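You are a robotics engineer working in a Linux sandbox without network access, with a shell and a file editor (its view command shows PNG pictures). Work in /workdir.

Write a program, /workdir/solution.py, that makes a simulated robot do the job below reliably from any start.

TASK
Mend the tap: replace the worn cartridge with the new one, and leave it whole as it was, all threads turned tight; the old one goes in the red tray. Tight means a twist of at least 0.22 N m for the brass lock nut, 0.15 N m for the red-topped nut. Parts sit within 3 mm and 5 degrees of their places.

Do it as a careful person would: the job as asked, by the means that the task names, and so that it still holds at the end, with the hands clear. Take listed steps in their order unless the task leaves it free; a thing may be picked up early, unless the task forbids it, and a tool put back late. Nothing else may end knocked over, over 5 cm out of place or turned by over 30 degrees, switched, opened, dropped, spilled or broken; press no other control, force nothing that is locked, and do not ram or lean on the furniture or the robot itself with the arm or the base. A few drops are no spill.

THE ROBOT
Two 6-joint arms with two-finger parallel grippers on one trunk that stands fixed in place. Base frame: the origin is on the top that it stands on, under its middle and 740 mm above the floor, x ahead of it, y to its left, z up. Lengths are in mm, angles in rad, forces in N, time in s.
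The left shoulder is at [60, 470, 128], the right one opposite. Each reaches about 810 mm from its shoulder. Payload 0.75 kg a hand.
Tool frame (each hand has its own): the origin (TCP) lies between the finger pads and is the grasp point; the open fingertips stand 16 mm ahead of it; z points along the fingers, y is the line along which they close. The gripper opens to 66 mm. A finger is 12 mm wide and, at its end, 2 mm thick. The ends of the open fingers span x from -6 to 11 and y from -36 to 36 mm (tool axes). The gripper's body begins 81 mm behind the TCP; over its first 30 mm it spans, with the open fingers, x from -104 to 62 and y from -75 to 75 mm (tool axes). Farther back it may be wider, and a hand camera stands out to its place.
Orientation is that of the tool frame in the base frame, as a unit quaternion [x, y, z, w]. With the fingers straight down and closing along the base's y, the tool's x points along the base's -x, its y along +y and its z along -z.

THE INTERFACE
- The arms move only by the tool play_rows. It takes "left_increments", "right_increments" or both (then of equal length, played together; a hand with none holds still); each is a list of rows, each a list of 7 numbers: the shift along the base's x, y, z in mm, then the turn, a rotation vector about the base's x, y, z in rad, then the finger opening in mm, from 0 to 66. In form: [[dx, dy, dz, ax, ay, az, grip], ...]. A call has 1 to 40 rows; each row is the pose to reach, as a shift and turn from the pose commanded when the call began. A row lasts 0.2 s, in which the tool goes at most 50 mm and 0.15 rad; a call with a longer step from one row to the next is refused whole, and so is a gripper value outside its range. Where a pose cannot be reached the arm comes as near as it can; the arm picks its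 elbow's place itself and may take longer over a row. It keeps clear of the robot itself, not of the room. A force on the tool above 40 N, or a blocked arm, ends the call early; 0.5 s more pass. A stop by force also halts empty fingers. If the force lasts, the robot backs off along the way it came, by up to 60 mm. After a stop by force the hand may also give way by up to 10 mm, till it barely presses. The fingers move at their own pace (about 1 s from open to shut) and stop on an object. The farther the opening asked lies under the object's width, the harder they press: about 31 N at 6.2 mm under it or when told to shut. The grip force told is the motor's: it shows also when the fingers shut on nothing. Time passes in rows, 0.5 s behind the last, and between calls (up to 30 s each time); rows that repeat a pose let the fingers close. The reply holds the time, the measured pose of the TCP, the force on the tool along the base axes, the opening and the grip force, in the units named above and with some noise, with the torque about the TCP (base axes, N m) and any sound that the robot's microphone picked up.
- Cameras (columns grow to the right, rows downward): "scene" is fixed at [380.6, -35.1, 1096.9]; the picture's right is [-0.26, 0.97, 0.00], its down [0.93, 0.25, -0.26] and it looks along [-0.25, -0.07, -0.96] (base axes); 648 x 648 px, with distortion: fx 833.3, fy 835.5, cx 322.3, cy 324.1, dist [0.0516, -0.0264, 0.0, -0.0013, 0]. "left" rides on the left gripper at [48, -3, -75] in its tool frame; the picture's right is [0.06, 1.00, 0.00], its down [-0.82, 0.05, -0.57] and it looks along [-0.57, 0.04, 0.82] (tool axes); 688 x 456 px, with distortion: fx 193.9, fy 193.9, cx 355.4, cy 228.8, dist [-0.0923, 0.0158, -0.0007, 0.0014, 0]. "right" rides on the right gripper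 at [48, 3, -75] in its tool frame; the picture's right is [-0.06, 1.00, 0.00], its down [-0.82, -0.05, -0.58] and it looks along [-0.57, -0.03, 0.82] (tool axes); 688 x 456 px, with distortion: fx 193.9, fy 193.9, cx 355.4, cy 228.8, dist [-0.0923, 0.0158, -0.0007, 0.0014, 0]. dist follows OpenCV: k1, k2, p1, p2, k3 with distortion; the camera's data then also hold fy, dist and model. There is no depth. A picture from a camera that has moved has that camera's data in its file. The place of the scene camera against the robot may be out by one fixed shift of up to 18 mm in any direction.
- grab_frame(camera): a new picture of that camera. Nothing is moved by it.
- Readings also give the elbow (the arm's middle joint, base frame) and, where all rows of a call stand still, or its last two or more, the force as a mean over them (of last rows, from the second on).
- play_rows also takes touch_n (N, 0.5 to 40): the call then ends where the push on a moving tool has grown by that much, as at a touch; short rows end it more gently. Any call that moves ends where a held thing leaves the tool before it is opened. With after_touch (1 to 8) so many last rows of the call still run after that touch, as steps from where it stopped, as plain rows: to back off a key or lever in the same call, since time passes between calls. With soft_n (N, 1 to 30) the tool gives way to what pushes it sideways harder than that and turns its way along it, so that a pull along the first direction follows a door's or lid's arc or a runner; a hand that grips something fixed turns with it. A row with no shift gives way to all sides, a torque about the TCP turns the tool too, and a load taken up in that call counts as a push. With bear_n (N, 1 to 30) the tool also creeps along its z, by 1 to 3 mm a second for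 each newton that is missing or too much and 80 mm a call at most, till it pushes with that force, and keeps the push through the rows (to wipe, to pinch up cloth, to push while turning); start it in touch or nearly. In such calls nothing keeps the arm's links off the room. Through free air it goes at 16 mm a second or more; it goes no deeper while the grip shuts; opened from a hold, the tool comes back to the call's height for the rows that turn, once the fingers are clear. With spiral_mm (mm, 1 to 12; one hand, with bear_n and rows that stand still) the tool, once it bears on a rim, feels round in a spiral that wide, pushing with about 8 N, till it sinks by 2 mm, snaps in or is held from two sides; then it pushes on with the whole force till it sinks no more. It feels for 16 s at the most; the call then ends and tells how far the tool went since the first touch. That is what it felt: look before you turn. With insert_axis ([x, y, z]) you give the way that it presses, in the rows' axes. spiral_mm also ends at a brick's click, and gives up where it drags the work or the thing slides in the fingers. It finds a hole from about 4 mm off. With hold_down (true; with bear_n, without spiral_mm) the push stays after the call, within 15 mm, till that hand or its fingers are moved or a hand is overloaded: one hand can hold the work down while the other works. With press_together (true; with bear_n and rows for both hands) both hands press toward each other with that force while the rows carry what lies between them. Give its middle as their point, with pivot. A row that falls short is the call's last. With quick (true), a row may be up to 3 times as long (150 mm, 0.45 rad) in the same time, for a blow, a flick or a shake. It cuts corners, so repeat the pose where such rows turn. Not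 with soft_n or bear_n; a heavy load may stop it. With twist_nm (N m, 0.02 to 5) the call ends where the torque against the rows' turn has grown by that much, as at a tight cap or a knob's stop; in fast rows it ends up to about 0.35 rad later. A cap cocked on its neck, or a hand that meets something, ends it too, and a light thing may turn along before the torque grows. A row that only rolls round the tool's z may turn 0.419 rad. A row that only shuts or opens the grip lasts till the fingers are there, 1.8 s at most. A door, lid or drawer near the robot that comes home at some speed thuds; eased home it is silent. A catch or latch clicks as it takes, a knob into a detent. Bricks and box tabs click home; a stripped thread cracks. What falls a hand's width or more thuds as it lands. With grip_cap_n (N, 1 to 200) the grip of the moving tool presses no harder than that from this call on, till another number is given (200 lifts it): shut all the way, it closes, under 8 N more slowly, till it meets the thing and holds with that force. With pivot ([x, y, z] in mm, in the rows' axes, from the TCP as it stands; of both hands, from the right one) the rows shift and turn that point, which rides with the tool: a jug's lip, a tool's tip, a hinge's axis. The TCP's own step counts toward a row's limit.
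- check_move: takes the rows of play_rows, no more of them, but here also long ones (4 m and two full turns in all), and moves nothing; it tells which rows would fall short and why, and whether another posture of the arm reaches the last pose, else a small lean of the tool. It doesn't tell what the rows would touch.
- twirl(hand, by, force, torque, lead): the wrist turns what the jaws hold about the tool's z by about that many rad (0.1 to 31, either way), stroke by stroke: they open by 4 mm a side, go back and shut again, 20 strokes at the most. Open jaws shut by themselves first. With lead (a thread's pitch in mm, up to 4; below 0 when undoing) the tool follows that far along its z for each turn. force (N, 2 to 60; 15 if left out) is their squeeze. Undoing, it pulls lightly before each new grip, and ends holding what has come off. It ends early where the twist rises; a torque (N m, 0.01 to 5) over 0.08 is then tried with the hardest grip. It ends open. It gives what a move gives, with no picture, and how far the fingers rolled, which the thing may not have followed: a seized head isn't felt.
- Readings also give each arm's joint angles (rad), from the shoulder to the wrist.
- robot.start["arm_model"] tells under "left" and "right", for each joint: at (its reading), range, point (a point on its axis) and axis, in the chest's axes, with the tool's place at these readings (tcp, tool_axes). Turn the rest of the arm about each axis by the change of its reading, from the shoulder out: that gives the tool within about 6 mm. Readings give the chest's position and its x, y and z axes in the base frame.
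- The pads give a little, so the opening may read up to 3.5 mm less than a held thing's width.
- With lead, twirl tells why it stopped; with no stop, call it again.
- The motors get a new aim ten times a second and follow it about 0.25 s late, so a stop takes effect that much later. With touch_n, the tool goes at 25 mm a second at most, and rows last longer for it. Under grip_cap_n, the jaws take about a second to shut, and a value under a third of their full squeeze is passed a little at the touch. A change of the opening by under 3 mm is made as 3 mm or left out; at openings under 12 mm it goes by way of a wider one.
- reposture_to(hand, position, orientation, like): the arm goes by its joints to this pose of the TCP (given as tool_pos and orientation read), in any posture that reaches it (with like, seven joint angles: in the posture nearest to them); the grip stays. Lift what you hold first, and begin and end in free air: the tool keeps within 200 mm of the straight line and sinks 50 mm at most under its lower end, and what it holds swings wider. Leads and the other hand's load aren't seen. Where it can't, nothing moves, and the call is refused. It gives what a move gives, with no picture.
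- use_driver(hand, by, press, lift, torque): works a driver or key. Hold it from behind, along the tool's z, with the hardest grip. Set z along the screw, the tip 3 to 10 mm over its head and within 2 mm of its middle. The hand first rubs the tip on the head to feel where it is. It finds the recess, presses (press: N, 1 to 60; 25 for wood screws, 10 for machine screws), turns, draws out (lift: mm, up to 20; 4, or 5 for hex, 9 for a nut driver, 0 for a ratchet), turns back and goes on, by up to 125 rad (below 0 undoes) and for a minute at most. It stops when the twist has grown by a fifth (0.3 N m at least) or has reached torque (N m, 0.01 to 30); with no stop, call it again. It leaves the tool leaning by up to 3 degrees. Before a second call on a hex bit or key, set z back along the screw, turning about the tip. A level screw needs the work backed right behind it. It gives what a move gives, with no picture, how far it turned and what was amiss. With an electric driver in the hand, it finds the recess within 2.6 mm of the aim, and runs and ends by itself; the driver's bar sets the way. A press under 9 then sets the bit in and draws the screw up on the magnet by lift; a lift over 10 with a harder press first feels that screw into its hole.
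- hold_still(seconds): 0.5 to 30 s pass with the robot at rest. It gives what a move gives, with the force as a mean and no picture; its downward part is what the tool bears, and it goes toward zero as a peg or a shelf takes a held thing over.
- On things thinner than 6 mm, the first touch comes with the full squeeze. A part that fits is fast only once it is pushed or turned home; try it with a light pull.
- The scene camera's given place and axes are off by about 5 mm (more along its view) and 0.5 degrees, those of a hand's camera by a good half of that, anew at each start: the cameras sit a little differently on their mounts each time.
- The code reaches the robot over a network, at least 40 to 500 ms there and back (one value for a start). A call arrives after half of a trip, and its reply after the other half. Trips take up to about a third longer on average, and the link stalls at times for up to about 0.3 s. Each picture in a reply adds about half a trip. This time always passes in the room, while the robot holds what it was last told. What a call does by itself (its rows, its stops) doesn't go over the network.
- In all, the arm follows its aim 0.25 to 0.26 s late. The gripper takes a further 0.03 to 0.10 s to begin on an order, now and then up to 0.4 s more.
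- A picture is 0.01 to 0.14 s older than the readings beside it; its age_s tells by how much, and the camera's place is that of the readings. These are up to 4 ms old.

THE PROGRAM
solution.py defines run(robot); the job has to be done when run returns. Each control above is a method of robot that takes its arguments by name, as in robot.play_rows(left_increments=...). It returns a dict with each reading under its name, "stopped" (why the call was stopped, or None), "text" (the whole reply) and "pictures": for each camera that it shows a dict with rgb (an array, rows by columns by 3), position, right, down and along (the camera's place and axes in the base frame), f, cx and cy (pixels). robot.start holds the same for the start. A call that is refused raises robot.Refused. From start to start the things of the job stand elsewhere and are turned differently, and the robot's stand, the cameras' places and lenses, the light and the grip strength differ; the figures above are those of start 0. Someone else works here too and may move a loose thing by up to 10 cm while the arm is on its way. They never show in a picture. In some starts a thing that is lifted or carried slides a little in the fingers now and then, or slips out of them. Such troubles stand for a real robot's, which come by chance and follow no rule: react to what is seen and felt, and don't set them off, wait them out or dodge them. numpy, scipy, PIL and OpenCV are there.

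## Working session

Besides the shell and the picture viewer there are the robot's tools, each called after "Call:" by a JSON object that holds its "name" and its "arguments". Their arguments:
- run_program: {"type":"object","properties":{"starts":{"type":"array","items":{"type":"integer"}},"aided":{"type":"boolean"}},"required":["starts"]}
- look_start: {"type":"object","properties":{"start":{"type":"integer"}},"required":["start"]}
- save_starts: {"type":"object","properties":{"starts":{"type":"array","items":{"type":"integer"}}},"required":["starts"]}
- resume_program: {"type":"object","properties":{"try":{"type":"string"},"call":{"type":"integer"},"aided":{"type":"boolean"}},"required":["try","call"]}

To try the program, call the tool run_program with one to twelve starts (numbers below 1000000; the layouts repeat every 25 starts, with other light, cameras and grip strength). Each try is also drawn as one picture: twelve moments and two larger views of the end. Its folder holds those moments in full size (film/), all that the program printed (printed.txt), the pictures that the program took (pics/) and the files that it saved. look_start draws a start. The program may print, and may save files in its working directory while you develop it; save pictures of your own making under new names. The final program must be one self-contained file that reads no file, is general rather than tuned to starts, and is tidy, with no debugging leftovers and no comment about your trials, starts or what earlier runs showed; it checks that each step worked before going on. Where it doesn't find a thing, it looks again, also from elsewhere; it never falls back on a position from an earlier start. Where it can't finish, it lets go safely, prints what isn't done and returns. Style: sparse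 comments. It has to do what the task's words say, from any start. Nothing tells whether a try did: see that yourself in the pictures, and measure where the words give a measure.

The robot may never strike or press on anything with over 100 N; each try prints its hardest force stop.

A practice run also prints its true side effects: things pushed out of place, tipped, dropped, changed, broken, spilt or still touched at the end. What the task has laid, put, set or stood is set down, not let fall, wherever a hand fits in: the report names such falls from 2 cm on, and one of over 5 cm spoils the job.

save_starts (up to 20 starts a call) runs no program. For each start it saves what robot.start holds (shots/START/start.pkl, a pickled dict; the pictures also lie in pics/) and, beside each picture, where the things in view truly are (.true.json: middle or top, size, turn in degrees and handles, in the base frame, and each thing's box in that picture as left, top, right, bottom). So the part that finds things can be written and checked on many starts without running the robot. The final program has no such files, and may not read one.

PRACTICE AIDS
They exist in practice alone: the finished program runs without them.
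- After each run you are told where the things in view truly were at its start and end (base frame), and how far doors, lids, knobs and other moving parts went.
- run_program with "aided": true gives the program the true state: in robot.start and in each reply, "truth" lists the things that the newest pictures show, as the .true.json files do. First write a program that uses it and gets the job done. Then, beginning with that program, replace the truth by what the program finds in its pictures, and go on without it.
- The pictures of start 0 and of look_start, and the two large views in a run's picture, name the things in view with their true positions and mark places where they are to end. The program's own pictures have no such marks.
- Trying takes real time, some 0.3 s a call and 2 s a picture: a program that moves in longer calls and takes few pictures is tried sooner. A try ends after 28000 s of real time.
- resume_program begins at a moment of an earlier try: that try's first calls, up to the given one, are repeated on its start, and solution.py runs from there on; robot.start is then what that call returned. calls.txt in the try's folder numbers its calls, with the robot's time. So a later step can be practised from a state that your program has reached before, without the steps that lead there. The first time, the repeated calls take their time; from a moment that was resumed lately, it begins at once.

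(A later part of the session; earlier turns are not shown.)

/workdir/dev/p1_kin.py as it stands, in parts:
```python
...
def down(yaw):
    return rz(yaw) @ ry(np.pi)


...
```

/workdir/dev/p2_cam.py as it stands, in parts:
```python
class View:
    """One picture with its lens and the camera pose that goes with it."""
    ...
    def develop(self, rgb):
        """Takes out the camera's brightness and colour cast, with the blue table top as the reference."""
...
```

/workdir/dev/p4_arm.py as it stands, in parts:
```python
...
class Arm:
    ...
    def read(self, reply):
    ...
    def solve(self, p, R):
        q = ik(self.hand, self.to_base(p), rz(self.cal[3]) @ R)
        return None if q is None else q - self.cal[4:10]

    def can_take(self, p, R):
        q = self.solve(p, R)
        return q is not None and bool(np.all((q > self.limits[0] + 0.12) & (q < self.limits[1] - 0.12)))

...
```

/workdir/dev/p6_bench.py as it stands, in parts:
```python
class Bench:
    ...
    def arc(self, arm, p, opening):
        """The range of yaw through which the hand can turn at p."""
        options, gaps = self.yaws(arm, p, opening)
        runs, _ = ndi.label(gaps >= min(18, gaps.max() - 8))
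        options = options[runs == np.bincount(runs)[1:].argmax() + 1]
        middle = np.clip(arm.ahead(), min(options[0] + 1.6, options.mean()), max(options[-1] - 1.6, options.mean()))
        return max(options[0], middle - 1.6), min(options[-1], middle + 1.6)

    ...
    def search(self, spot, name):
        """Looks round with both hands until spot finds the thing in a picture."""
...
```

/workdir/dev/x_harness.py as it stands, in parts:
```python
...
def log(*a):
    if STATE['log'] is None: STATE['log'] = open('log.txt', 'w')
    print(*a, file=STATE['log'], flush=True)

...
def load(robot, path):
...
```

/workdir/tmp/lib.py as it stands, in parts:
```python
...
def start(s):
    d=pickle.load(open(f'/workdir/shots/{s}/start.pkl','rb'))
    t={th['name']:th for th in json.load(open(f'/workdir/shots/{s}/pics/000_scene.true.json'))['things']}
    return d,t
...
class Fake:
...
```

Call:
{"name": "run_program", "arguments": {"starts": [0,3], "aided": true}}

```text
start 0: the program ran to its end; ended at 599 s after 387 calls; force stops 0; side effects: tap nut is still touched; picture: runs/028_start0/film.png
truly, at the start (base frame, mm): new cartridge middle [116.0, -299.0, 44.0], turned 72.0 degrees; cross handle middle [115.0, -50.0, 138.0], turned 90.0 degrees; gold dome cover middle [115.0, -50.0, 99.0], turned 90.0 degrees; red-topped nut top [-135.0, -50.0, 0.0], turned 90.0 degrees; scrap tray top [112.0, 124.0, 4.0], turned 96.0 degrees
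truly, at the end (base frame, mm): new cartridge middle [115.0, -50.0, 120.0], turned 56.0 degrees; cross handle middle [221.0, -153.0, 14.0], turned 95.0 degrees; brass lock nut middle [115.0, -50.0, 100.0], turned 179.0 degrees; gold dome cover middle [53.0, -192.0, 20.0], turned 102.0 degrees; red-topped nut top [-135.0, -50.0, 0.0], turned 90.0 degrees; worn cartridge middle [105.0, 124.0, 48.0], turned 90.0 degrees; scrap tray top [112.0, 124.0, 4.0], turned 96.0 degrees; red tray middle [112.0, 124.0, 15.0], turned 96.0 degrees; tap leaflet middle [-222.0, -188.0, 133.0], turned 94.0 degrees
w  ['right hand out of reach, approached as far as the arm can: row 2 (row 2: joint 6 at its end (1 is at the shoulder); short by 8.0 mm and 0.017 rad)']
  #90 settle<regrip<unscrew  ['right hand out of reach, approached as far as the arm can: row 1 (row 1: joint 6 at its end (1 is at the shoulder); short by 7.0 mm and 0.017 rad)']
  #92 settle<regrip<unscrew  ['right hand out of reach, approached as far as the arm can: row 2 (row 2: joint 6 at its end (1 is at the shoulder); short by 3.0 mm and 0.017 rad)']
  #102 settle<regrip<unscrew  ['right hand out of reach, approached as far as the arm can: row 2 (row 2: joint 6 at its end (1 is at the shoulder); short by 3.0 mm and 0.017 rad)']
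0 strip red-topped nut   from call  40  t=220 real=344 at=[-119.5  -80.4   -2.7] axis=[ 0.3 -0. ]
1 strip cross handle     from call 132  t=260 real=404 at=[ 109.6 -100.7   -0.7] axis=[0.8 0.4]
  #169 comes_loose<take_off<fetch  ['heard: pop']
2 strip dome cover       from call 159  t=297 real=460 at=[ -59.8 -140.2   -2.3] axis=[0.5 0.9]
3 strip lock nut         from call 184  t=444 real=689 at=[129.8  80.4   0.5] axis=[1.  0.9]
the worn cartridge did not come loose
4 scrap worn cartridge   from call 281  t=506 real=770 at=[-10.6 174.3   4. ] axis=[0. 0.]
5 fit new cartridge      from call 323  t=552 real=831 at=[ 0.  0. 76.] axis=[0. 0.]
  #383 roll<screw_on<fit  ['right hand out of reach, approached as far as the arm can: row 5 (row 5: joint 6 at its end (1 is at the shoulder); short by 1.0 mm and 0.209 rad)']
FAILED at call 387 Refused('row 1 steps farther than a row can; nothing moved')
   ~~~~~~~~~~~^^^^^^^^^^^^^^
  File "solution.py", line 521, in release
    self.slack()
    ~~~~~~~~~~^^
  File "solution.py", line 518, in slack
    self.send([self.q - sag(self.q) + LAG.mean(0)], rest=1)
    ~~~~~~~~~^^^^^^^^^^^^^^^^^^^^^^^^^^^^^^^^^^^^^^^^^^^^^^
  File "solution.py", line 1216, in wrapped
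    try: return send(arm, *a, **k)
                ~~~~^^^^^^^^^^^^^^
  File "solution.py", line 503, in send
    self.read(self.robot.play_rows(**{self.hand + '_increments': rows}, **options))
              ~~~~~~~~~~~~~~~~~~~~^^^^^^^^^^^^^^^^^^^^^^^^^^^^^^^^^^^^^^^^^^^^^^^^
  File "solution.py", line 1193, in call
    r = f(*a, **k)
           ~~~~~~~~~~~~^^
Refused: row 1 steps farther than a row can; nothing moved

start 3: the program ran to its end; ended at 970 s after 557 calls; force stops 0; side effects: none; picture: runs/028_start3/film.png
truly, at the start (base frame, mm): new cartridge middle [140.0, -160.0, 44.0], turned 46.0 degrees; cross handle middle [115.0, 0.0, 138.0], turned 90.0 degrees; gold dome cover middle [115.0, 0.0, 99.0], turned 90.0 degrees; red-topped nut top [-135.0, 0.0, 0.0], turned 90.0 degrees; scrap tray top [28.0, 193.0, 4.0], turned 109.0 degrees; red tray middle [28.0, 193.0, 15.0], turned 109.0 degrees
truly, at the end (base frame, mm): new cartridge middle [116.0, 0.0, 120.0], turned 45.0 degrees; cross handle middle [115.0, 0.0, 138.0], turned 90.0 degrees; gold dome cover middle [115.0, 0.0, 99.0], turned 92.0 degrees; red-topped nut top [-135.0, 0.0, 0.0], turned 90.0 degrees; worn cartridge middle [25.0, 194.0, 48.0], turned 90.0 degrees; scrap tray top [28.0, 193.0, 4.0], turned 109.0 degrees; red tray middle [28.0, 193.0, 15.0], turned 109.0 degrees
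right [130.58  -1.73  -4.82] [-0.6  0.   0.4  0.8 -2.3 -3.4 -0.9] [ 1.8  0.2 -0.5] n 16 rms 0.72
left [113.59  -0.14  -0.28] [-0.  -0.  -0.1 -0.6  0.2  0.7 -4.6] [ 3.8  3.  -5.3] n 18 rms 0.74
main right tray [ 49. 195.  -1.] new [ 154. -163.   -5.]
0 strip red-topped nut   from call  41  t=227 real=347 at=[ 109.6 -100.7   -0. ] axis=[-0.1 -0.2]
1 strip cross handle     from call 116  t=271 real=413 at=[ -90.7 -120.7    1.6] axis=[-0.  -0.6]
  #152 comes_loose<take_off<fetch  ['heard: pop']
2 strip dome cover       from call 141  t=313 real=477 at=[ -50.9 -211.3   -0. ] axis=[-1.5 -0.8]
3 strip lock nut         from call 166  t=441 real=669 at=[ 108.8 -190.5   -0.5] axis=[-1.1 -0.8]
4 scrap worn cartridge   from call 235  t=487 real=732 at=[-89.3 193.9   3.9] axis=[0. 0.]
5 fit new cartridge      from call 261  t=541 real=802 at=[ 0.  0. 76.] axis=[0. 0.]
6 fit lock nut           from call 292  t=701 real=1058 at=[ 0.  0. 81.] axis=[-1.1 -0.8]
  #429 bear<press_home<fit  ['heard: snap']
7 fit dome cover         from call 391  t=766 real=1141 at=[ 0.  0. 79.] axis=[-1.5 -0.8]
8 fit cross handle       from call 431  t=815 real=1210 at=[  0.   0. 124.] axis=[-0.  -0.6]
9 fit red-topped nut     from call 462  t=963 real=1473 at=[  0.   0. 152.] axis=[-0.1 -0.2]
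end at call 555
```

View /workdir/runs/028_start3/film.png

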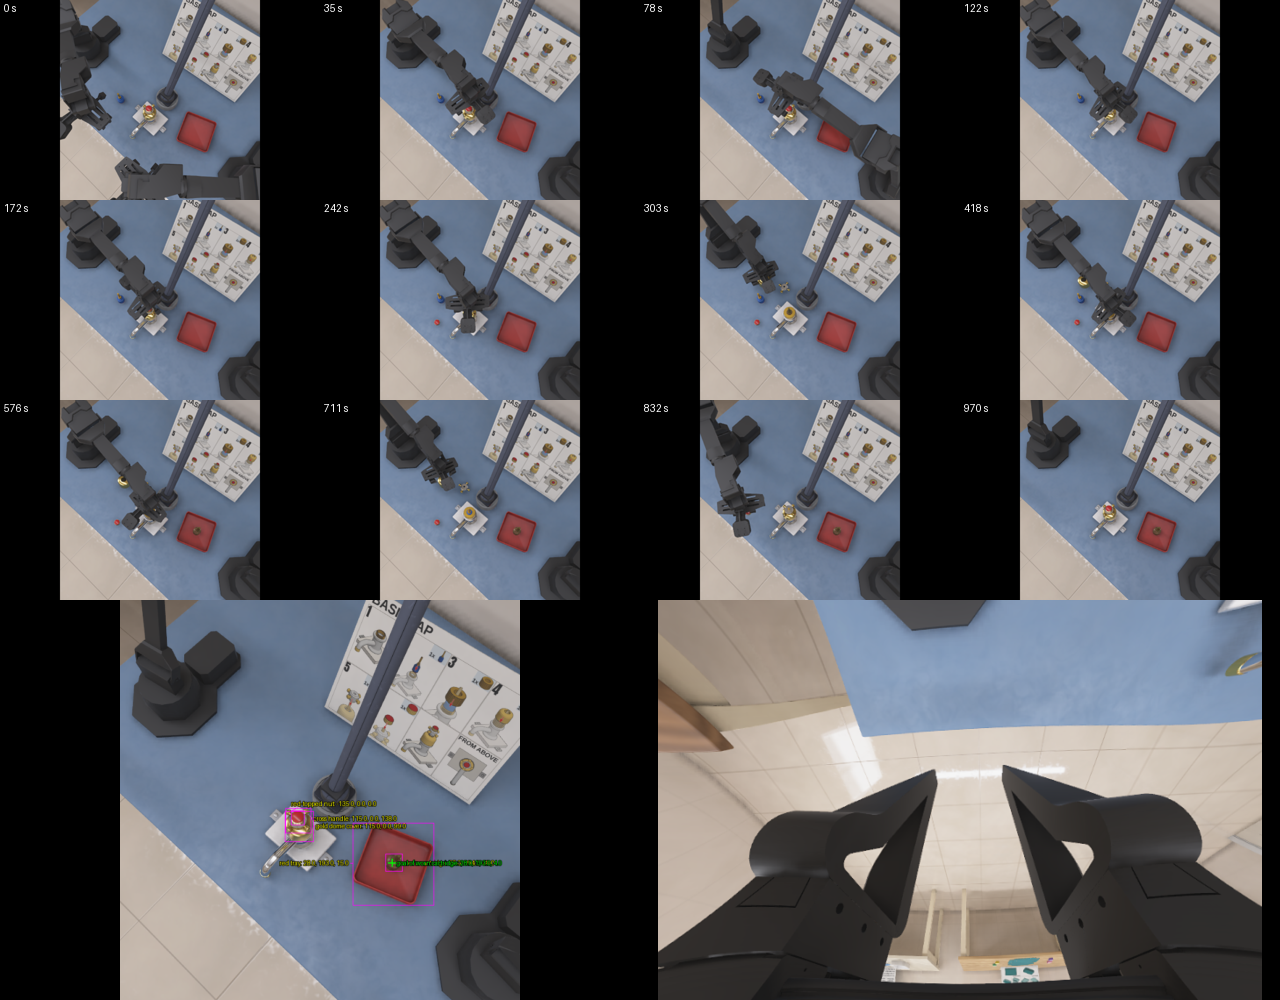

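```bash
cd /workdir; grep -E "LOOK|fit |====" runs/028_start3/log.txt | sed 's/\[(.*//' | sed -n '14,140p' | cut -c1-150 | grep -v "take_off<fetch from \[  0.   0. 124" | awk '{ if ($0 ~ /see<survey/) next; print }' | head -90
```

```text
==== 0 strip red-topped nut
#46 LOOK strip red-topped nut take_off<fetch<strip 
     fit take_off<fetch<strip from [  0.   0. 152.] to [ -0.1  -0.2 152.5] [ 0. -0.  0.] 0.79
#106 LOOK strip red-topped nut look_from<set_aside<strip 
     fit see_in_hand<set_aside<strip from [  0.    0.  -20.2] to [  2.3   0.  -18. ] [ 0. -0.  0.] 0.77
==== 1 strip cross handle
#121 LOOK strip cross handle take_off<fetch<strip 
     fit take_off<fetch<strip from [  0.   0. 124.] to [  0.1  -0.7 123.5] [ -0.    0.  -44.7] 0.54
     fit take_off<fetch<strip from [  0.   0. 124.] to [  0.1  -0.6 123.5] [ -0.    0.  -33.6] 0.52
     fit take_off<fetch<strip from [  0.   0. 124.] to [  0.   -0.7 123.8] [ -0.    0.  -24.6] 0.53
     fit take_off<fetch<strip from [  0.   0. 124.] to [  0.1  -0.7 123.6] [ -0.    0.  -13.2] 0.58
     fit take_off<fetch<strip from [  0.   0. 124.] to [ -0.   -0.6 123.7] [ 0.   0.  -0.1] 0.65
     fit take_off<fetch<strip from [  0.   0. 124.] to [  0.1  -0.7 123.7] [ 0.   0.  11.2] 0.55
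     fit take_off<fetch<strip from [  0.   0. 124.] to [  0.1  -0.6 123.7] [ 0.   0.  23.7] 0.54
     fit take_off<fetch<strip from [  0.   0. 124.] to [  0.1  -0.6 123.6] [ 0.   0.  37.3] 0.57
#131 LOOK strip cross handle look_from<set_aside<strip 
     fit see_in_hand<set_aside<strip from [  0.    0.  -27.7] to [ -1.4   0.  -27.6] [  0.    0.  -44.8] 0.69
     fit see_in_hand<set_aside<strip from [  0.    0.  -32.7] to [ -1.3   0.  -27.8] [  0.   -0.  -44.8] 0.68
     fit see_in_hand<set_aside<strip from [  5.    0.  -32.7] to [  9.5  -0.8 -39.8] [ -0.    0.  -45.1] 0.42
     fit see_in_hand<set_aside<strip from [ -5.    0.  -32.7] to [ -3.8   0.6 -34.9] [ -0.   -0.  -44.6] 0.19
     fit see_in_hand<set_aside<strip from [  0.    0.  -27.7] to [ -1.4   0.  -27.6] [  0.    0.  -44.8] 0.69
     fit see_in_hand<set_aside<strip from [  5.    0.  -27.7] to [  5.2   0.4 -28.3] [ -0.   -0.  -44.2] 0.20
     fit see_in_hand<set_aside<strip from [ -5.    0.  -27.7] to [ -7.8  -0.4 -22.2] [  0.   -0.  -43.3] 0.28
     fit see_in_hand<set_aside<strip from [  0.    0.  -37.7] to [ -1.2  -0.  -28. ] [  0.   -0.  -44.9] 0.67
     fit see_in_hand<set_aside<strip from [  5.    0.  -37.7] to [ -1.2   0.  -28.1] [  0.   -0.  -44.9] 0.66
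     fit see_in_hand<set_aside<strip from [ -5.    0.  -37.7] to [ -2.    0.5 -40.5] [ -0.    0.  -45.3] 0.26
==== 2 strip dome cover
#146 LOOK strip dome cover take_off<fetch<strip 
     fit take_off<fetch<strip from [ 0.  0. 79.] to [-1.5 -0.8 79.3] [-0.  0.  0.] 0.71
#156 LOOK strip dome cover look_from<set_aside<strip 
     fit see_in_hand<set_aside<strip from [  0.    0.  -29.4] to [ -1.4  -0.  -28.7] [ 0.   0.  -0.4] 0.87
==== 3 strip lock nut
#171 LOOK strip lock nut take_off<fetch<strip 
     fit take_off<fetch<strip from [ 0.  0. 81.] to [-1.1 -0.8 81.1] [-0.  0. -0.] 0.70
#226 LOOK strip lock nut look_from<set_aside<strip 
     fit see_in_hand<set_aside<strip from [  0.    0.  -26.5] to [  1.3   0.1 -25.5] [-0.  0. -0.] 0.79
==== 4 scrap worn cartridge
#241 LOOK scrap worn cartridge take_off<fetch<scrap 
     fit take_off<fetch<scrap from [ 0.  0. 76.] to [ 0.5 -0.  75.9] [ 0. -0.  0.] 0.48
#250 LOOK scrap worn cartridge look_from<scrap<carry_out 
     fit see_in_hand<scrap<carry_out from [  0.    0.  -40.1] to [  2.2   0.1 -40.5] [ 0.1 -0.   0.1] 0.67
     fit see_in_hand<scrap<carry_out from [  0.    0.  -45.1] to [  2.4   0.1 -40.8] [0.1 0.  0.1] 0.66
     fit see_in_hand<scrap<carry_out from [  5.    0.  -45.1] to [  2.4   0.1 -40.8] [0.1 0.  0.1] 0.66
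     fit see_in_hand<scrap<carry_out from [ -5.    0.  -45.1] to [ -0.5  -0.2 -45.9] [-0.   0.   0.1] 0.21
     fit see_in_hand<scrap<carry_out from [  0.    0.  -40.1] to [  2.2   0.1 -40.5] [ 0.1 -0.   0.1] 0.67
     fit see_in_hand<scrap<carry_out from [  5.    0.  -40.1] to [  2.3   0.1 -40.6] [ 0.1 -0.   0.1] 0.68
     fit see_in_hand<scrap<carry_out from [ -5.    0.  -40.1] to [  0.4  -0.2 -42.1] [-0.   0.   0.1] 0.29
     fit see_in_hand<scrap<carry_out from [  0.    0.  -50.1] to [  2.4   0.1 -48.7] [ 0.  -0.   0.1] 0.33
     fit see_in_hand<scrap<carry_out from [  5.    0.  -50.1] to [  2.6   0.1 -41.1] [0.1 0.  0.1] 0.66
     fit see_in_hand<scrap<carry_out from [ -5.    0.  -50.1] to [  0.5  -0.2 -51.1] [-0.1  0.   0.1] 0.23
#261 LOOK scrap worn cartridge scrap<carry_out<drive 
     fit see<scrap<carry_out from [-85.  194.3   4. ] to [-89.3 193.9   3.9] [ 0. -0.  0.] 0.80
==== 5 fit new cartridge
#266 LOOK fit new cartridge pick<fetch<fit 
     fit see<pick<fetch from [  26.4 -162.3   -0. ] to [  23.8 -162.1   -0. ] [-0. -0.  0.] 0.76
#275 LOOK fit new cartridge put_on<fit<carry_out 
     fit see_in_hand<put_on<fit from [  0.    0.  -37.1] to [ -1.1  -0.2 -36.4] [ 0.1 -0.  -1. ] 0.60
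     fit see_in_hand<put_on<fit from [  0.    0.  -42.1] to [ -1.   -0.2 -36.5] [ 0.1 -0.  -1. ] 0.59
     fit see_in_hand<put_on<fit from [  5.    0.  -42.1] to [ -0.9  -0.2 -36.6] [ 0.1 -0.  -1. ] 0.60
     fit see_in_hand<put_on<fit from [ -5.    0.  -42.1] to [ -3.7  -0.2 -44. ] [ 0.  0. -1.] 0.44
     fit see_in_hand<put_on<fit from [  0.    0.  -37.1] to [ -1.1  -0.2 -36.4] [ 0.1 -0.  -1. ] 0.60
     fit see_in_hand<put_on<fit from [  5.    0.  -37.1] to [ -1.   -0.2 -36.4] [ 0.1 -0.  -1. ] 0.59
     fit see_in_hand<put_on<fit from [ -5.    0.  -37.1] to [ -1.3  -0.1 -36.3] [ 0.1 -0.  -1. ] 0.64
     fit see_in_hand<put_on<fit from [  0.    0.  -47.1] to [ -1.6  -0.2 -42.9] [ 0.1 -0.  -1. ] 0.45
     fit see_in_hand<put_on<fit from [  5.    0.  -47.1] to [ -0.8  -0.2 -36.7] [ 0.1 -0.  -1. ] 0.59
     fit see_in_hand<put_on<fit from [ -5.    0.  -47.1] to [ -3.2  -0.2 -46.6] [ 0.  0. -1.] 0.45
#276 t=518 r settle<put_on<fit            p=[  1.7  -0.2 141.8] tilt=[0.2 0.1] yaw=0.01 open=30.6 gf=33 F=[ -2.8 -12.1  -3.4] Mz=-0.11 dev=[ -6   8 -1
#277 t=520 r lower<put_on<fit             p=[  1.9   0.3 134.1] tilt=[-0.3 -0.3] yaw=0.01 open=30.6 gf=33 F=[-0.8  1.9  3. ] Mz=-0.09 dev=[-3  2 14 -3
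#278 t=521 r settle<put_on<fit            p=[  1.2  -0.1 133.3] tilt=[-0.2 -0.2] yaw=0.01 open=30.6 gf=33 F=[2.7 8.9 0.2] Mz=0.07 dev=[  8 -13   6  -2
#279 t=523 r settle<put_on<fit            p=[  1.1   0.1 133.3] tilt=[-0.2 -0.2] yaw=0.01 open=30.6 gf=33 F=[2.6 9.8 1.2] Mz=0.06 dev=[  7 -12   7  -2
#280 t=524 r settle<put_on<fit            p=[  1.2  -0.6 132.7] tilt=[-0.1 -0.3] yaw=0.00 open=30.6 gf=33 F=[ 2.1  8.5 -0.4] Mz=0.12 dev=[  6 -13   4 
#281 t=526 r settle<put_on<fit            p=[  1.5   1.1 132.8] tilt=[0.1 0.1] yaw=0.00 open=30.6 gf=33 F=[ 1.3  5.4 -2.7] Mz=-0.12 dev=[  4 -15  -7  
#282 t=527 r settle<put_on<fit            p=[  1.5   0.6 133.3] tilt=[0.1 0.1] yaw=0.01 open=30.6 gf=33 F=[ 0.5 -0.8 -4.9] Mz=-0.15 dev=[  4 -13 -10  
#283 t=529 r settle<put_on<fit            p=[  1.    1.8 135.2] tilt=[-0.2  0.3] yaw=0.01 open=30.6 gf=33 F=[ 0.8  1.6 -3.3] Mz=0.02 dev=[  4 -12  -5 
#284 t=530 r lower<put_on<fit             p=[  1.   -1.1 129.3] tilt=[ 0.1 -0.1] yaw=0.01 open=30.6 gf=33 F=[1.  1.2 2.4] Mz=-0.07 dev=[  5   9  -1   
#285 t=531 r lower<put_on<fit             p=[  1.   -0.6 126.7] tilt=[ 0.1 -0.2] yaw=0.01 open=30.6 gf=33 F=[-0.4  1.6  2.1] Mz=-0.01 dev=[-7  8  9  3
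#286 t=532 r lower<put_on<fit             p=[  0.5  -0.9 121.6] tilt=[-0.2 -0.2] yaw=0.01 open=30.6 gf=33 F=[-0.9  1.1  3.2] Mz=-0.06 dev=[-6  8  7 -1
#287 t=534 r lower<put_on<fit             p=[  0.8  -1.4 115.7] tilt=[-0.2 -0.2] yaw=0.01 open=30.6 gf=34 F=[0.1 1.4 3.5] Mz=0.17 dev=[-5  9  4 -4 -6 
#288 t=535 r lower<put_on<fit             p=[  0.7  -1.2 113. ] tilt=[-0.1 -0.1] yaw=0.01 open=30.6 gf=33 F=[2.  5.8 9.8] Mz=0.05 dev=[ 5 12  5 -2 -6 
#289 t=536 r lower<put_on<fit             p=[  0.6  -1.3 113. ] tilt=[0.  0.3] yaw=0.01 open=30.6 gf=33 F=[-0.6  3.8 13.4] Mz=-0.09 dev=[-7 21  4 -1 -
#290 t=538 r slack<release<fit            p=[  0.6  -1.3 113.2] tilt=[-0.1  0.3] yaw=0.01 open=30.6 gf=33 F=[0.  5.7 0.6] Mz=-0.06 dev=[ 1 -2  0 -2 -1
#291 t=539 r fingers<release<fit          p=[  0.7  -1.4 113.2] tilt=[-0.1  0.3] yaw=0.01 open=46.6 gf=0 F=[0.3 5.2 0.3] Mz=-0.08 dev=[ 1 -2 -1 -2 -1 
==== 6 fit lock nut
#296 LOOK fit lock nut pick<fetch<fit 
     fit see<pick<fetch from [ 111.5 -189.6   -0.5] to [ 110.7 -189.9   -0.7] [-0.  0. -0.] 0.86
     fit see<pick<fetch from [  90.2 -206.2   -0.5] to [  91.9 -203.7   -0.5] [-0.  0. -0.] 0.05
     fit see<pick<fetch from [ 123.3 -210.5   -0.5] to [ 122.2 -210.3   -0.5] [-0. -0.  0.] 0.08
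#304 LOOK fit lock nut put_on<fit<carry_out 
     fit see_in_hand<put_on<fit from [  0.   0. -26.] to [ -0.6  -0.2 -25.8] [ 0.  0. -6.] 0.83
#305 t=565 r lower<put_on<fit             p=[ -1.3   0.  187.7] tilt=[-0.  0.] yaw=0.01 open=45.4 gf=33 F=[ 1.3 13.6  2.8] Mz=-0.09 dev=[ -7 -14   9  
```

```bash
cd /workdir; head -3 runs/028_start0/printed.txt | cut -c1-200; grep -E "^#(5[0-9]|6[0-4]) " runs/028_start0/log.txt | cut -c1-210; echo; grep -E "^#(28[6-9]|29[0-9]) " runs/028_start0/log.txt | cut -c1-170
```

```text
right [107.7  -46.92   2.28] [ 0.3 -0.  -0.5 -0.7  2.1  0.7 -1.1] [-1.6 -0.9 -2.1] n 16 rms 0.79
left [112.71 -51.69  -1.86] [-0.5  0.   0.1 -0.   1.  -0.1  4.3] [ 0.6  0.1 -3.4] n 16 rms 0.66
main right tray [102. 131.   6.] new [ 110. -297.    2.]
#50 t=90 r roll<unscrew<take_off        p=[  0.5  -1.  173.4] tilt=[0.2 0.2] yaw=1.59 open=23.8 gf=31 F=[0.6 0.7 3.4] Mz=-0.16 dev=[  5  13   0   2   3 -11]  
#51 t=90 r slack<release<regrip         p=[  0.4  -1.  173.4] tilt=[0.2 0.2] yaw=1.59 open=23.8 gf=32 F=[ 0.7  5.5 -0.4] Mz=0.00 dev=[ 0 -2 -1  0  0  0]  
#52 t=92 r fingers<release<regrip       p=[  0.2  -1.8 173.4] tilt=[ 0.1 -0. ] yaw=1.59 open=38.0 gf=0 F=[-0.2 -2.6 -0.6] Mz=-0.02 dev=[ 0 -2 -1 -1 -4  3]  
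#53 t=95 r roll<regrip<unscrew          p=[  0.3  -0.9 173.4] tilt=[0.1 0.3] yaw=-1.58 open=38.0 gf=0 F=[-0.1  2.5 -0.7] Mz=0.11 dev=[-1 -4 -1  0  0 18]  
#54 t=96 r settle<regrip<unscrew        p=[  4.   -1.2 173.1] tilt=[-0.4 -0.1] yaw=-1.60 open=38.0 gf=0 F=[ -1.7 -10.8  -3.8] Mz=0.06 dev=[  2   7 -10  -2   0  15]  
#55 t=98 r settle<regrip<unscrew        p=[  4.   -0.3 173.7] tilt=[-0.5 -0. ] yaw=-1.60 open=38.0 gf=0 F=[ -0.2 -11.6  -4.2] Mz=0.11 dev=[13  6 -8 -5 -3 17]  ['right hand out of reach, approached as far as the
#56 t=99 r settle<regrip<unscrew        p=[  4.7   0.1 173.8] tilt=[-0.1  0. ] yaw=-1.60 open=38.0 gf=0 F=[ 2.3 10.   2.4] Mz=0.16 dev=[ 12 -11   9  -2  -3  17]  
#57 t=100 r settle<regrip<unscrew        p=[  3.4  -0.5 172.9] tilt=[-0.2 -0.1] yaw=-1.60 open=38.0 gf=0 F=[ 2.4 11.8  2.4] Mz=0.11 dev=[ 10 -12   7  -3  -2  14]  
#58 t=101 r settle<regrip<unscrew        p=[  3.3   0.4 172.9] tilt=[-0.3  0.2] yaw=-1.60 open=38.0 gf=0 F=[ 2.3 11.5  1.3] Mz=0.05 dev=[ 10 -13  -2  -2   1  13]  ['right hand out of reach, approached as far as
#59 t=103 r settle<regrip<unscrew        p=[  3.   -0.8 172.6] tilt=[-0.3  0.2] yaw=-1.60 open=38.0 gf=0 F=[ 2.  11.8  1.8] Mz=0.07 dev=[  9 -11  -2  -3   4  13]  
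#60 t=104 r fingers<grip<regrip          p=[  0.4  -0.9 172.7] tilt=[-0.4  0.1] yaw=-1.59 open=23.8 gf=31 F=[ 1.  11.5  1.6] Mz=0.07 dev=[  4 -11  -2  -4   2  14]  
#61 t=107 r roll<unscrew<take_off        p=[  0.2   0.9 173.1] tilt=[0.1 1.4] yaw=1.60 open=23.8 gf=31 F=[ 1.6 14.3  0.7] Mz=-0.15 dev=[  0   0 -15   2  29  -5]  
#62 t=108 r slack<release<regrip         p=[  0.2   0.7 173.1] tilt=[0.2 2.5] yaw=1.60 open=23.8 gf=31 F=[2.  9.8 5.9] Mz=0.07 dev=[  0  11 -20  -1  24   0]  
#63 t=110 r fingers<release<regrip       p=[  0.4   0.3 173.1] tilt=[0.4 2.3] yaw=1.60 open=37.7 gf=0 F=[-0.1 -2.8 -1.3] Mz=0.04 dev=[  0  10 -19   2  22  -1]  
#64 t=112 r roll<regrip<unscrew          p=[ -1.1  -2.8 173. ] tilt=[-0.2  1. ] yaw=-1.58 open=37.7 gf=0 F=[ -1.4 -10.7  -3.6] Mz=0.11 dev=[  0   6 -10  -2  -2  18]  

#286 t=460 l move<take_off<fetch          p=[  1.1  -0.4 136.4] tilt=[-0.2  0.5] yaw=0.00 open=47.0 gf=0 F=[  0.8 -18.4   2.3] Mz=0.06 dev=[ -6 -17   6  -1   0   0]  
#287 LOOK scrap worn cartridge take_off<fetch<scrap [('new cartr', [116.0, -299.0, 44.0], 72.0, 0), ('cross han', [221.0, -153.0, 14.0], 95.0, 0), ('brass loc', [243.0, 2
#288 t=461 l move<take_off<fetch          p=[ -0.8  -0.2 133.5] tilt=[0.2 0.4] yaw=0.01 open=47.0 gf=0 F=[  2.6 -17.8   2. ] Mz=-0.11 dev=[  4 -17   7   1  -3   5]  
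#289 t=462 l settle<move<take_off         p=[ -1.4   0.6 133.3] tilt=[0.1 0.4] yaw=0.01 open=47.0 gf=0 F=[  0.5 -12.1   0.5] Mz=0.10 dev=[ -7 -14   2   2   1  -6]  
#290 t=464 l settle<move<take_off         p=[ -0.8  -0.2 134.3] tilt=[0. 0.] yaw=0.00 open=47.0 gf=0 F=[ 0.3 -9.  -1.2] Mz=0.07 dev=[ -6 -14  -8   1   3  -2]  
#291 t=465 l settle<move<take_off         p=[ -0.1  -0.3 137.7] tilt=[0.  0.1] yaw=0.01 open=47.0 gf=0 F=[-1.   3.8 -4.4] Mz=-0.13 dev=[ -6 -12  -4   1  -2   5]  
#292 t=466 l lower<take_off<fetch         p=[ -0.6   1.5 124.4] tilt=[-0.1  0.2] yaw=0.01 open=47.0 gf=0 F=[  0.3 -16.6   2.4] Mz=0.08 dev=[-6 -8 -6  0  5 -6]  
#293 t=468 l lower<take_off<fetch         p=[  0.3   1.7 114.4] tilt=[-0.1  0.1] yaw=0.00 open=47.0 gf=0 F=[-0.5  3.   1.4] Mz=0.11 dev=[-4 13 -6 -2  4 -1]  
#294 t=469 l fingers<grip<take_off        p=[  0.5   1.9 114.3] tilt=[-0.1  0.1] yaw=0.00 open=30.7 gf=31 F=[-1.6  8.2  0.5] Mz=-0.10 dev=[-4 14 -7 -2  5  1]  
#295 t=471 l comes_loose<take_off<fetch   p=[  0.6   2.  118.5] tilt=[-0.1 -0.1] yaw=0.00 open=30.7 gf=31 F=[-0.3 -1.9 -6.2] Mz=-0.04 dev=[ -4 -11 -24  -1  17   2]  
#296 t=472 l comes_loose<take_off<fetch   p=[  0.4   2.2 126. ] tilt=[-0.1 -0.1] yaw=0.00 open=30.7 gf=30 F=[-0.3 -3.1 -6.2] Mz=-0.03 dev=[ -4  -9 -28  -1  20   5]  
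#297 t=473 l slack<release<recover        p=[  0.5   2.  123.4] tilt=[-0.2 -0.2] yaw=0.00 open=30.7 gf=31 F=[  1.4 -16.3   1.6] Mz=0.11 dev=[  1  -2 -10  -2  10   3]  
#298 t=475 l fingers<release<recover      p=[  0.2   2.3 123.1] tilt=[-0.3 -0.1] yaw=0.00 open=65.8 gf=0 F=[  1.  -16.6   1.4] Mz=0.09 dev=[  1  -3 -10  -4   9   3]  
#299 t=477 l move<recover<carry_out       p=[ -0.1   3.7 194. ] tilt=[-0.3 -0.4] yaw=0.00 open=65.8 gf=0 F=[-1.8 17.1 -6.2] Mz=-0.06 dev=[  0  14 -16  -1   6   5]  
```

```bash
cd /workdir; c() { grep -E "^#($2) " runs/$1/log.txt | sed -E 's/ tilt=\[[^]]*\]//; s/ +/ /g' | cut -c1-150; }; c 028_start3 "32[0-9]|37[0-9]|38[0-9]"; echo; c 028_start3 "42[0-9]|430"; echo;  c 028_start3 "53[5-9]|54[0-9]|55[0-9]"
```

```text
#320 t=587 r lower<put_on<fit p=[ -0.8 -1.3 111.6] yaw=0.01 open=45.4 gf=33 F=[ 0.1 3.7 10.1] Mz=-0.05 dev=[ -7 8 11 4 -10 -9] 
#321 t=588 r lower<put_on<fit p=[ -0.8 -1.3 111.6] yaw=0.01 open=45.4 gf=33 F=[-0.4 3.5 13.4] Mz=-0.06 dev=[ -7 13 16 4 -18 -7] 
#322 t=590 r bear<screw_on<fit p=[ -0.8 -1.4 111.6] yaw=0.01 open=45.4 gf=32 F=[-0.2 -3.8 8.2] Mz=0.01 dev=[ 0 19 14 0 0 0] 
#323 t=592 r roll<screw_on<fit p=[ -1.6 -2. 111. ] yaw=-1.59 open=45.4 gf=33 F=[ 1.2 4.7 13.3] Mz=0.13 dev=[ 1 18 14 -5 -3 8] 
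#324 t=593 r slack<release<regrip p=[ -1.5 -2.1 111.1] yaw=-1.59 open=45.4 gf=33 F=[ 0.5 0.8 -1.4] Mz=0.07 dev=[ 0 -2 -1 0 0 -3] 
#325 t=595 r fingers<release<regrip p=[ -1.5 -2.3 111.1] yaw=-1.59 open=60.4 gf=0 F=[ 0.2 -2.1 -1. ] Mz=0.07 dev=[ 1 -2 -1 -1 -2 1] 
#326 t=598 r roll<regrip<screw_on p=[ 0.2 -1.4 110.1] yaw=1.61 open=60.4 gf=0 F=[1.9 8.1 0. ] Mz=-0.14 dev=[ 3 -5 -2 3 5 -9] 
#327 t=599 r settle<regrip<screw_on p=[ -0.9 -0.7 109.1] yaw=1.61 open=60.4 gf=0 F=[ -1.3 -11.2 -1.6] Mz=-0.11 dev=[ 3 7 -8 4 2 -6] 
#328 t=601 r fingers<grip<regrip p=[ -1.7 -0.4 109.1] yaw=1.61 open=45.8 gf=33 F=[ -0.7 -10.2 -0.5] Mz=-0.09 dev=[ 1 5 -6 3 -1 -6] 
#329 t=602 r bear<screw_on<fit p=[ -1.6 -0.4 109.1] yaw=1.61 open=45.8 gf=33 F=[ 1.1 3. 10.4] Mz=0.05 dev=[ 0 16 13 0 0 0] 
#370 t=676 r screw_on<fit<carry_out p=[ -1.6 -1.2 106.8] yaw=0.45 open=45.8 gf=32 F=[0.2 2.6 8.3] Mz=0.17 dev=[ 0 15 10 -1 3 10] 
#371 t=678 r screw_on<fit<carry_out p=[ -1.6 -1.2 106.7] yaw=0.31 open=45.8 gf=31 F=[0.3 2.3 7.2] Mz=0.15 dev=[ 0 14 11 0 2 8] 
#372 t=679 r screw_on<fit<carry_out p=[ -1.6 -1.2 106.6] yaw=0.16 open=45.8 gf=31 F=[1.9 4.9 8.2] Mz=0.15 dev=[ 0 14 11 1 2 9] 
#373 t=680 r screw_on<fit<carry_out p=[ -1.6 -1.2 106.6] yaw=0.02 open=45.8 gf=31 F=[0.4 0.5 6.5] Mz=0.20 dev=[ 0 14 10 0 3 12] 
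#374 t=681 r screw_on<fit<carry_out p=[ -1.6 -1.2 106.5] yaw=-0.10 open=45.6 gf=31 F=[1.1 3.6 9.4] Mz=0.41 dev=[ 1 14 10 -1 3 19] 
#375 t=682 r screw_on<fit<carry_out p=[ -1.6 -1.2 106.5] yaw=-0.11 open=45.6 gf=32 F=[0.8 3.8 8.8] Mz=0.33 dev=[ 0 14 10 1 4 13] 
#376 t=683 r screw_on<fit<carry_out p=[ -1.6 -1.2 106.5] yaw=-0.11 open=45.6 gf=32 F=[0.9 3.7 9. ] Mz=0.25 dev=[ 0 14 10 0 4 11] 
#377 t=684 r screw_on<fit<carry_out p=[ -1.6 -1.3 106.3] yaw=-0.19 open=45.6 gf=32 F=[1.3 6. 9.4] Mz=0.51 dev=[ 0 14 9 1 4 17] 
#378 t=685 r screw_on<fit<carry_out p=[ -1.6 -1.3 106.3] yaw=-0.19 open=45.6 gf=31 F=[1.6 5.9 9.2] Mz=0.41 dev=[ 0 14 9 1 4 15] 
#379 t=686 r screw_on<fit<carry_out p=[ -1.7 -1.3 106.3] yaw=-0.20 open=45.6 gf=31 F=[1.5 6. 9.1] Mz=0.31 dev=[ 0 16 7 1 7 11] 
#380 t=687 r screw_on<fit<carry_out p=[ -1.8 -1.3 106.1] yaw=-0.26 open=45.6 gf=32 F=[1.3 0.6 8.4] Mz=0.64 dev=[ 0 14 9 0 4 20] 
#381 t=688 r screw_on<fit<carry_out p=[ -1.8 -1.3 106.1] yaw=-0.27 open=45.6 gf=31 F=[1.1 0.9 7.6] Mz=0.53 dev=[ 0 14 9 0 4 18] 
#382 t=689 r screw_on<fit<carry_out p=[ -1.8 -1.3 106.1] yaw=-0.27 open=45.6 gf=31 F=[1. 0.7 7.5] Mz=0.51 dev=[ 0 14 9 0 4 16] 
#383 t=690 r screw_on<fit<carry_out p=[ -2.2 -1.2 106.1] yaw=-0.29 open=45.6 gf=32 F=[1.5 0.1 6.7] Mz=0.62 dev=[-1 15 7 0 7 27] 
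#384 t=691 r screw_on<fit<carry_out p=[ -2.2 -1.2 106.1] yaw=-0.29 open=45.6 gf=31 F=[ 0.9 -0.9 7. ] Mz=0.56 dev=[-1 14 9 -1 4 22] 
#385 t=692 r screw_on<fit<carry_out p=[ -2.2 -1.2 106.1] yaw=-0.30 open=45.6 gf=31 F=[0.2 0.1 6.9] Mz=0.47 dev=[-1 14 9 -1 4 21] 
#386 t=694 r screw_on<fit<carry_out p=[ -2.5 -1.2 106.2] yaw=-0.31 open=45.6 gf=32 F=[ 1. -0.3 5.4] Mz=0.66 dev=[-2 14 9 1 5 27] 
#387 t=694 r screw_on<fit<carry_out p=[ -2.5 -1.2 106.2] yaw=-0.31 open=45.6 gf=31 F=[1.3 1.7 7.5] Mz=0.61 dev=[-2 16 6 1 7 23] 
#388 t=696 r screw_on<fit<carry_out p=[ -2.5 -1.2 106.2] yaw=-0.31 open=45.6 gf=32 F=[1.3 3. 7.7] Mz=0.54 dev=[-2 16 6 1 7 21] 
#389 t=697 r slack<release<screw_on p=[ -2.5 -1.2 106.2] yaw=-0.32 open=45.6 gf=31 F=[0.9 7.4 3. ] Mz=0.05 dev=[ 0 -2 -1 0 0 -2] 

#420 t=749 r fingers<press_home<fit p=[ -0.3 -0.6 146.7] yaw=0.01 open=30.8 gf=0 F=[ 0.3 -1.1 -4.9] Mz=0.02 dev=[ 5 -13 -6 -1 -1 4] 
#421 t=751 r settle<press_home<fit p=[ -2. -0.6 148.6] yaw=0.00 open=30.8 gf=0 F=[ -0.8 -12.1 -3.3] Mz=0.07 dev=[ 7 9 -8 -4 1 5] 
#422 t=753 r settle<press_home<fit p=[ -1.1 -0.9 145.3] yaw=0.00 open=30.8 gf=0 F=[0.9 1.9 2.6] Mz=0.09 dev=[ 5 5 5 -1 0 4] 
#423 t=754 r settle<press_home<fit p=[ -1.5 -0.2 148.6] yaw=0.01 open=30.8 gf=0 F=[ 0.6 -0.4 -3.7] Mz=-0.10 dev=[ 4 -11 -4 0 -3 -4] 
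#424 t=756 r settle<press_home<fit p=[ -1. -1.7 146. ] yaw=0.00 open=30.8 gf=0 F=[ 1.5 12.5 2. ] Mz=0.10 dev=[ -4 -11 5 3 -2 3] 
#425 t=757 r settle<press_home<fit p=[ -0.6 -0.8 146.9] yaw=0.00 open=30.8 gf=0 F=[-0.8 -1.4 -4.9] Mz=-0.09 dev=[ -3 -12 -9 1 0 -6] 
#426 t=758 r lower<press_home<fit p=[ -2.2 -0.6 143.1] yaw=0.01 open=30.8 gf=0 F=[1.4 2.4 4.1] Mz=-0.05 dev=[ 6 8 6 -4 0 1] 
#427 t=760 r lower<press_home<fit p=[ -1.8 -0.9 139.3] yaw=0.00 open=30.8 gf=0 F=[-0.1 -2.2 1.8] Mz=0.08 dev=[ 5 6 10 -2 -5 3] 
#428 t=761 r lower<press_home<fit p=[ -2.1 0.4 137.9] yaw=0.01 open=31.0 gf=1 F=[0.2 2.1 8.2] Mz=-0.07 dev=[ 3 6 18 -1 -10 -1] 
#429 t=762 r bear<press_home<fit p=[ -2. 0.1 136.7] yaw=0.01 open=30.9 gf=0 F=[-0.1 -2.1 20.6] Mz=0.00 dev=[ 0 48 27 -1 3 0] ['heard: snap']
#430 t=764 r slack<press_home<fit p=[ -2.1 -0.4 137. ] yaw=0.01 open=30.8 gf=0 F=[-1.2 -6.8 -2.6] Mz=-0.02 dev=[ 1 -2 -1 -2 -3 3] 

#535 t=937 r screw_on<fit<carry_out p=[ -0.3 -1.2 171.2] yaw=-0.50 open=23.8 gf=33 F=[ 0.2 -0.1 7.5] Mz=0.29 dev=[-1 18 7 4 1 16] 
#536 t=938 r screw_on<fit<carry_out p=[ -0.3 -1.2 171.2] yaw=-0.50 open=23.8 gf=33 F=[ 0.2 -0.7 6.9] Mz=0.27 dev=[ 0 18 6 4 1 14] 
#537 t=939 r screw_on<fit<carry_out p=[ -0.3 -1.2 171.2] yaw=-0.50 open=23.8 gf=34 F=[ 0.4 -0.5 6.9] Mz=0.21 dev=[ 0 18 6 4 1 12] 
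#538 t=940 r screw_on<fit<carry_out p=[ -0.2 -1.1 170.2] yaw=-0.71 open=23.6 gf=32 F=[-0.8 -8. 2. ] Mz=0.17 dev=[ 0 13 10 4 -4 6] 
#539 t=941 r screw_on<fit<carry_out p=[ -1.7 0.2 170.1] yaw=-0.99 open=23.6 gf=33 F=[-0.6 -2.4 3.5] Mz=0.46 dev=[-3 14 9 2 4 19] 
#540 t=942 r screw_on<fit<carry_out p=[ -1.7 0.3 170.1] yaw=-0.99 open=23.6 gf=32 F=[-0.2 -3. 2.8] Mz=0.35 dev=[-3 14 9 2 3 16] 
#541 t=943 r screw_on<fit<carry_out p=[ -1.7 0.3 170.1] yaw=-1.00 open=23.6 gf=33 F=[-0.4 -2.6 3.6] Mz=0.27 dev=[-3 14 9 2 4 14] 
#542 t=944 r screw_on<fit<carry_out p=[ -1.9 1.4 170.1] yaw=-1.10 open=23.6 gf=33 F=[-0.1 -1.2 1.3] Mz=0.17 dev=[-4 14 9 1 9 12] 
#543 t=945 r slack<release<regrip p=[ -1.9 1.4 170.2] yaw=-1.10 open=23.6 gf=33 F=[-0.7 -4.8 0.7] Mz=-0.01 dev=[ 1 -3 0 -3 -2 -1] 
#544 t=947 r fingers<release<regrip p=[ -1.7 1.5 170.3] yaw=-1.10 open=37.5 gf=0 F=[-0.4 -3.1 -2.9] Mz=0.00 dev=[ 0 -3 0 0 -1 -1] 
#545 t=949 r roll<regrip<screw_on p=[ -1.6 1.9 170.6] yaw=1.61 open=37.5 gf=0 F=[0.9 7.4 1.3] Mz=-0.12 dev=[ 0 -4 0 0 1 -7] 
#546 t=951 r settle<regrip<screw_on p=[ 0.4 -0.4 172.9] yaw=1.62 open=37.5 gf=0 F=[-1. -0.6 -4.8] Mz=-0.09 dev=[ -6 -14 -8 2 -1 -2] 
#547 t=952 r fingers<grip<regrip p=[ -0.7 -0.1 173. ] yaw=1.62 open=23.7 gf=33 F=[-0.6 2.7 -1.5] Mz=-0.05 dev=[ -6 -14 -7 -2 -1 -1] 
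#548 t=954 r bear<screw_on<fit p=[ -0.9 -0.2 173. ] yaw=1.62 open=23.7 gf=33 F=[ 0.4 -1.3 6.8] Mz=0.07 dev=[ 0 16 12 0 0 0] 
#549 t=955 r screw_on<fit<carry_out p=[ -0.5 -0.3 172.3] yaw=1.34 open=23.4 gf=33 F=[0.5 1.2 7.7] Mz=0.15 dev=[ 0 15 12 0 -1 8] 
#550 t=956 r screw_on<fit<carry_out p=[ -1.5 -2.1 171.9] yaw=1.05 open=23.6 gf=33 F=[-0.5 -4.2 7.3] Mz=0.44 dev=[-1 14 11 -1 -9 19] 
#551 t=957 r screw_on<fit<carry_out p=[ -1.5 -2.1 172. ] yaw=1.04 open=23.6 gf=33 F=[ 0.2 -5.3 7.2] Mz=0.36 dev=[-2 15 9 1 -7 14] 
#552 t=958 r screw_on<fit<carry_out p=[ -1.5 -2.1 171.9] yaw=1.04 open=23.6 gf=33 F=[ 0.2 -5.3 7.3] Mz=0.27 dev=[ -1 13 13 0 -11 14] 
#553 t=960 r slack<release<screw_on p=[ -1.4 -2.1 172. ] yaw=1.04 open=23.6 gf=33 F=[ -1.1 -12.4 -1.2] Mz=0.11 dev=[ 1 -3 1 -2 -2 1] 
#554 t=961 r fingers<release<screw_on p=[ -1.2 -2.4 172.1] yaw=1.04 open=39.6 gf=0 F=[-0.3 -7.2 -3.5] Mz=0.15 dev=[ 0 -3 0 1 -2 -2] 
#555 t=963 r move<fit<carry_out p=[ -1.1 -1.7 191. ] yaw=1.04 open=39.6 gf=0 F=[-0.1 -0.6 -4.4] Mz=-0.10 dev=[ 0 -13 -9 0 3 -3] 
#556 t=965 r move<travel<park p=[ -3. -1.7 264.6] yaw=1.04 open=39.6 gf=0 F=[ -1.2 -13.5 -7.5] Mz=0.13 dev=[ 4 6 -3 -2 -2 5] 
#557 t=970 r move<travel<park p=[ 174.3 -435.5 263.4] yaw=0.01 open=39.6 gf=0 F=[-5.4 0.5 -5.3] Mz=-0.12 dev=[-7 4 -7 0 -1 -6] 
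```

```bash
cd /workdir; cat >> tmp/lib.py <<'EOF'
def getjob(run,k=0):
    d=pickle.load(open('/workdir/shots/0/start.pkl','rb'))
    return load(Fake(d),f'/workdir/runs/{run}/s{k}.pkl')
def views(run,sel=None):
    out=[]
    for d in pickle.load(open(f'/workdir/runs/{run}/views.pkl','rb')):
        if sel and not sel(d): continue
        if 'rgb' not in d:
            d['rgb']=np.array(Image.open(f"/workdir/runs/{run}/pics/{d['call']+1:03d}_{d['hand']}.png").convert('RGB'))
        v=View.__new__(View); v.__dict__.update(d); v.develop(v.rgb.astype(np.float32)); out.append(v)
    return out
EOF
cat > tmp/a7.py <<'EOF'
exec(open('/workdir/tmp/lib.py').read())
j=getjob('028_start0'); a=j.main
print(a.limits)
for y in (-1.6,-1.4,0,1.6,2.1): print(y,a.solve(np.array([0,0,173.]),down(y)),a.can_take(np.array([0,0,173.]),down(y)))
print(j.arc(a,np.array([0,0,173.]),40))
import re
for run in ('028_start0','028_start3'):
  print(run)
  for l in open(f'/workdir/runs/{run}/log.txt'):
    if 'lower<' in l[:40]:
        m=re.search(r'(\S+) t=\d+ (\w) lower<(\w+).* p=\[([^]]*)\].*F=\[([^]]*)\]',l); p=np.array(m[4].split(),float);F=np.array(m[5].split(),float)
        print('%s%s z%.0f:%.0f'%(m[2],m[3][:2],p[2],F[2]),end=' | ')
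  print()
EOF
python3 tmp/a7.py; ls runs/028_start3/pics | sed -n '7,14p'; grep LOOK runs/028_start3/log.txt | head -3 | cut -c1-40
```

```text
[[-3.05 -1.82  0.03 -3.05 -1.83 -3.05]
 [ 3.05  1.22  3.11  3.05  2.2   3.05]]
-1.6 [ 1.46  0.24  1.45 -0.04  1.45  3.07] False
-1.4 [ 1.46  0.24  1.45 -0.04  1.45  2.87] True
0 [ 1.46  0.24  1.45 -0.04  1.45  1.47] True
1.6 [ 1.46  0.24  1.45 -0.04  1.45 -0.13] True
2.1 [ 1.46  0.24  1.45 -0.04  1.45 -0.63] True
(np.float64(-1.605632906948855), np.float64(1.594367093051145))
028_start0
rta z184:4 | rta z173:4 | rse z24:2 | rse z22:4 | rse z18:3 | rse z16:12 | rse z16:20 | rta z165:4 | rta z152:2 | rse z35:0 | rse z32:2 | rse z28:3 | rse z27:11 | rta z123:4 | rta z109:2 | rse z35:3 | rse z32:4 | rse z29:3 | rse z28:17 | rse z28:23 | rta z122:3 | rta z110:3 | rse z32:-1 | rse z26:1 | rse z26:0 | rse z26:3 | lta z124:2 | lta z114:1 | lta z125:2 | lta z117:3 | lse z50:3 | lse z45:2 | lse z42:6 | lse z42:15 | rpi z98:4 | rpi z82:4 | rpi z67:4 | rpi z53:4 | rpi z38:4 | rpu z135:3 | rpu z131:3 | rpu z128:3 | rpu z124:4 | rpu z118:4 | rpu z116:3 | rpu z113:4 | rpu z113:11 | rpi z41:3 | rpi z28:4 | rpu z191:2 | rpu z176:3 | rpu z166:3 | rpu z153:3 | rpu z139:3 | rpu z127:4 | rpu z123:3 | rpu z120:2 | rpu z116:4 | rpu z113:6 | rpu z113:12 | 
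028_start3
rta z180:2 | rta z173:3 | rse z27:4 | rse z22:3 | rse z18:6 | rse z18:11 | rta z164:4 | rta z152:3 | rse z33:2 | rse z30:2 | rse z29:10 | rse z29:19 | rta z122:4 | rta z109:3 | rse z35:3 | rse z32:3 | rse z30:14 | rse z29:18 | rta z123:4 | rta z110:3 | rse z29:2 | rse z25:3 | rse z25:14 | lta z130:5 | lta z117:3 | lse z49:4 | lse z46:4 | lse z44:7 | lse z43:19 | rpi z93:3 | rpi z74:3 | rpi z56:3 | rpi z38:3 | rpu z134:3 | rpu z129:2 | rpu z127:2 | rpu z122:3 | rpu z116:4 | rpu z113:10 | rpu z113:13 | rpi z39:4 | rpi z26:4 | rpu z188:3 | rpu z177:2 | rpu z163:3 | rpu z150:3 | rpu z138:3 | rpu z124:4 | rpu z120:2 | rpu z117:3 | rpu z114:3 | rpu z112:10 | rpu z112:13 | rpi z46:4 | rpi z28:4 | rpu z194:4 | rpu z181:3 | rpu z169:4 | rpu z156:3 | rpu z144:3 | rpu z139:3 | rpu z134:1 | rpu z131:3 | rpu z124:2 | rpu z116:5 | rpu z108:3 | rpu z107:11 | rpu z107:13 | rpr z143:4 | rpr z139:2 | rpr z138:8 | rpi z41:3 | rpi z29:4 | rpu z198:3 | rpu z192:3 | rpu z188:2 | rpu z184:1 | rpu z176:2 | rpu z163:4 | rpu z152:-2 | rpu z151:10 | rpu z151:13 | rpi z30:4 | rpi z21:4 | rpu z190:3 | rpu z186:2 | rpu z181:3 | rpu z177:4 | rpu z176:5 | rpu z176:14 | 
004_scene.json
004_scene.png
008_right.json
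008_right.png
012_right.json
012_right.png
015_right.json
015_right.png
#6 LOOK survey look_from<vantage<calibra
#9 LOOK survey look_from<vantage<calibra
#12 LOOK survey look_from<vantage<calibr
```

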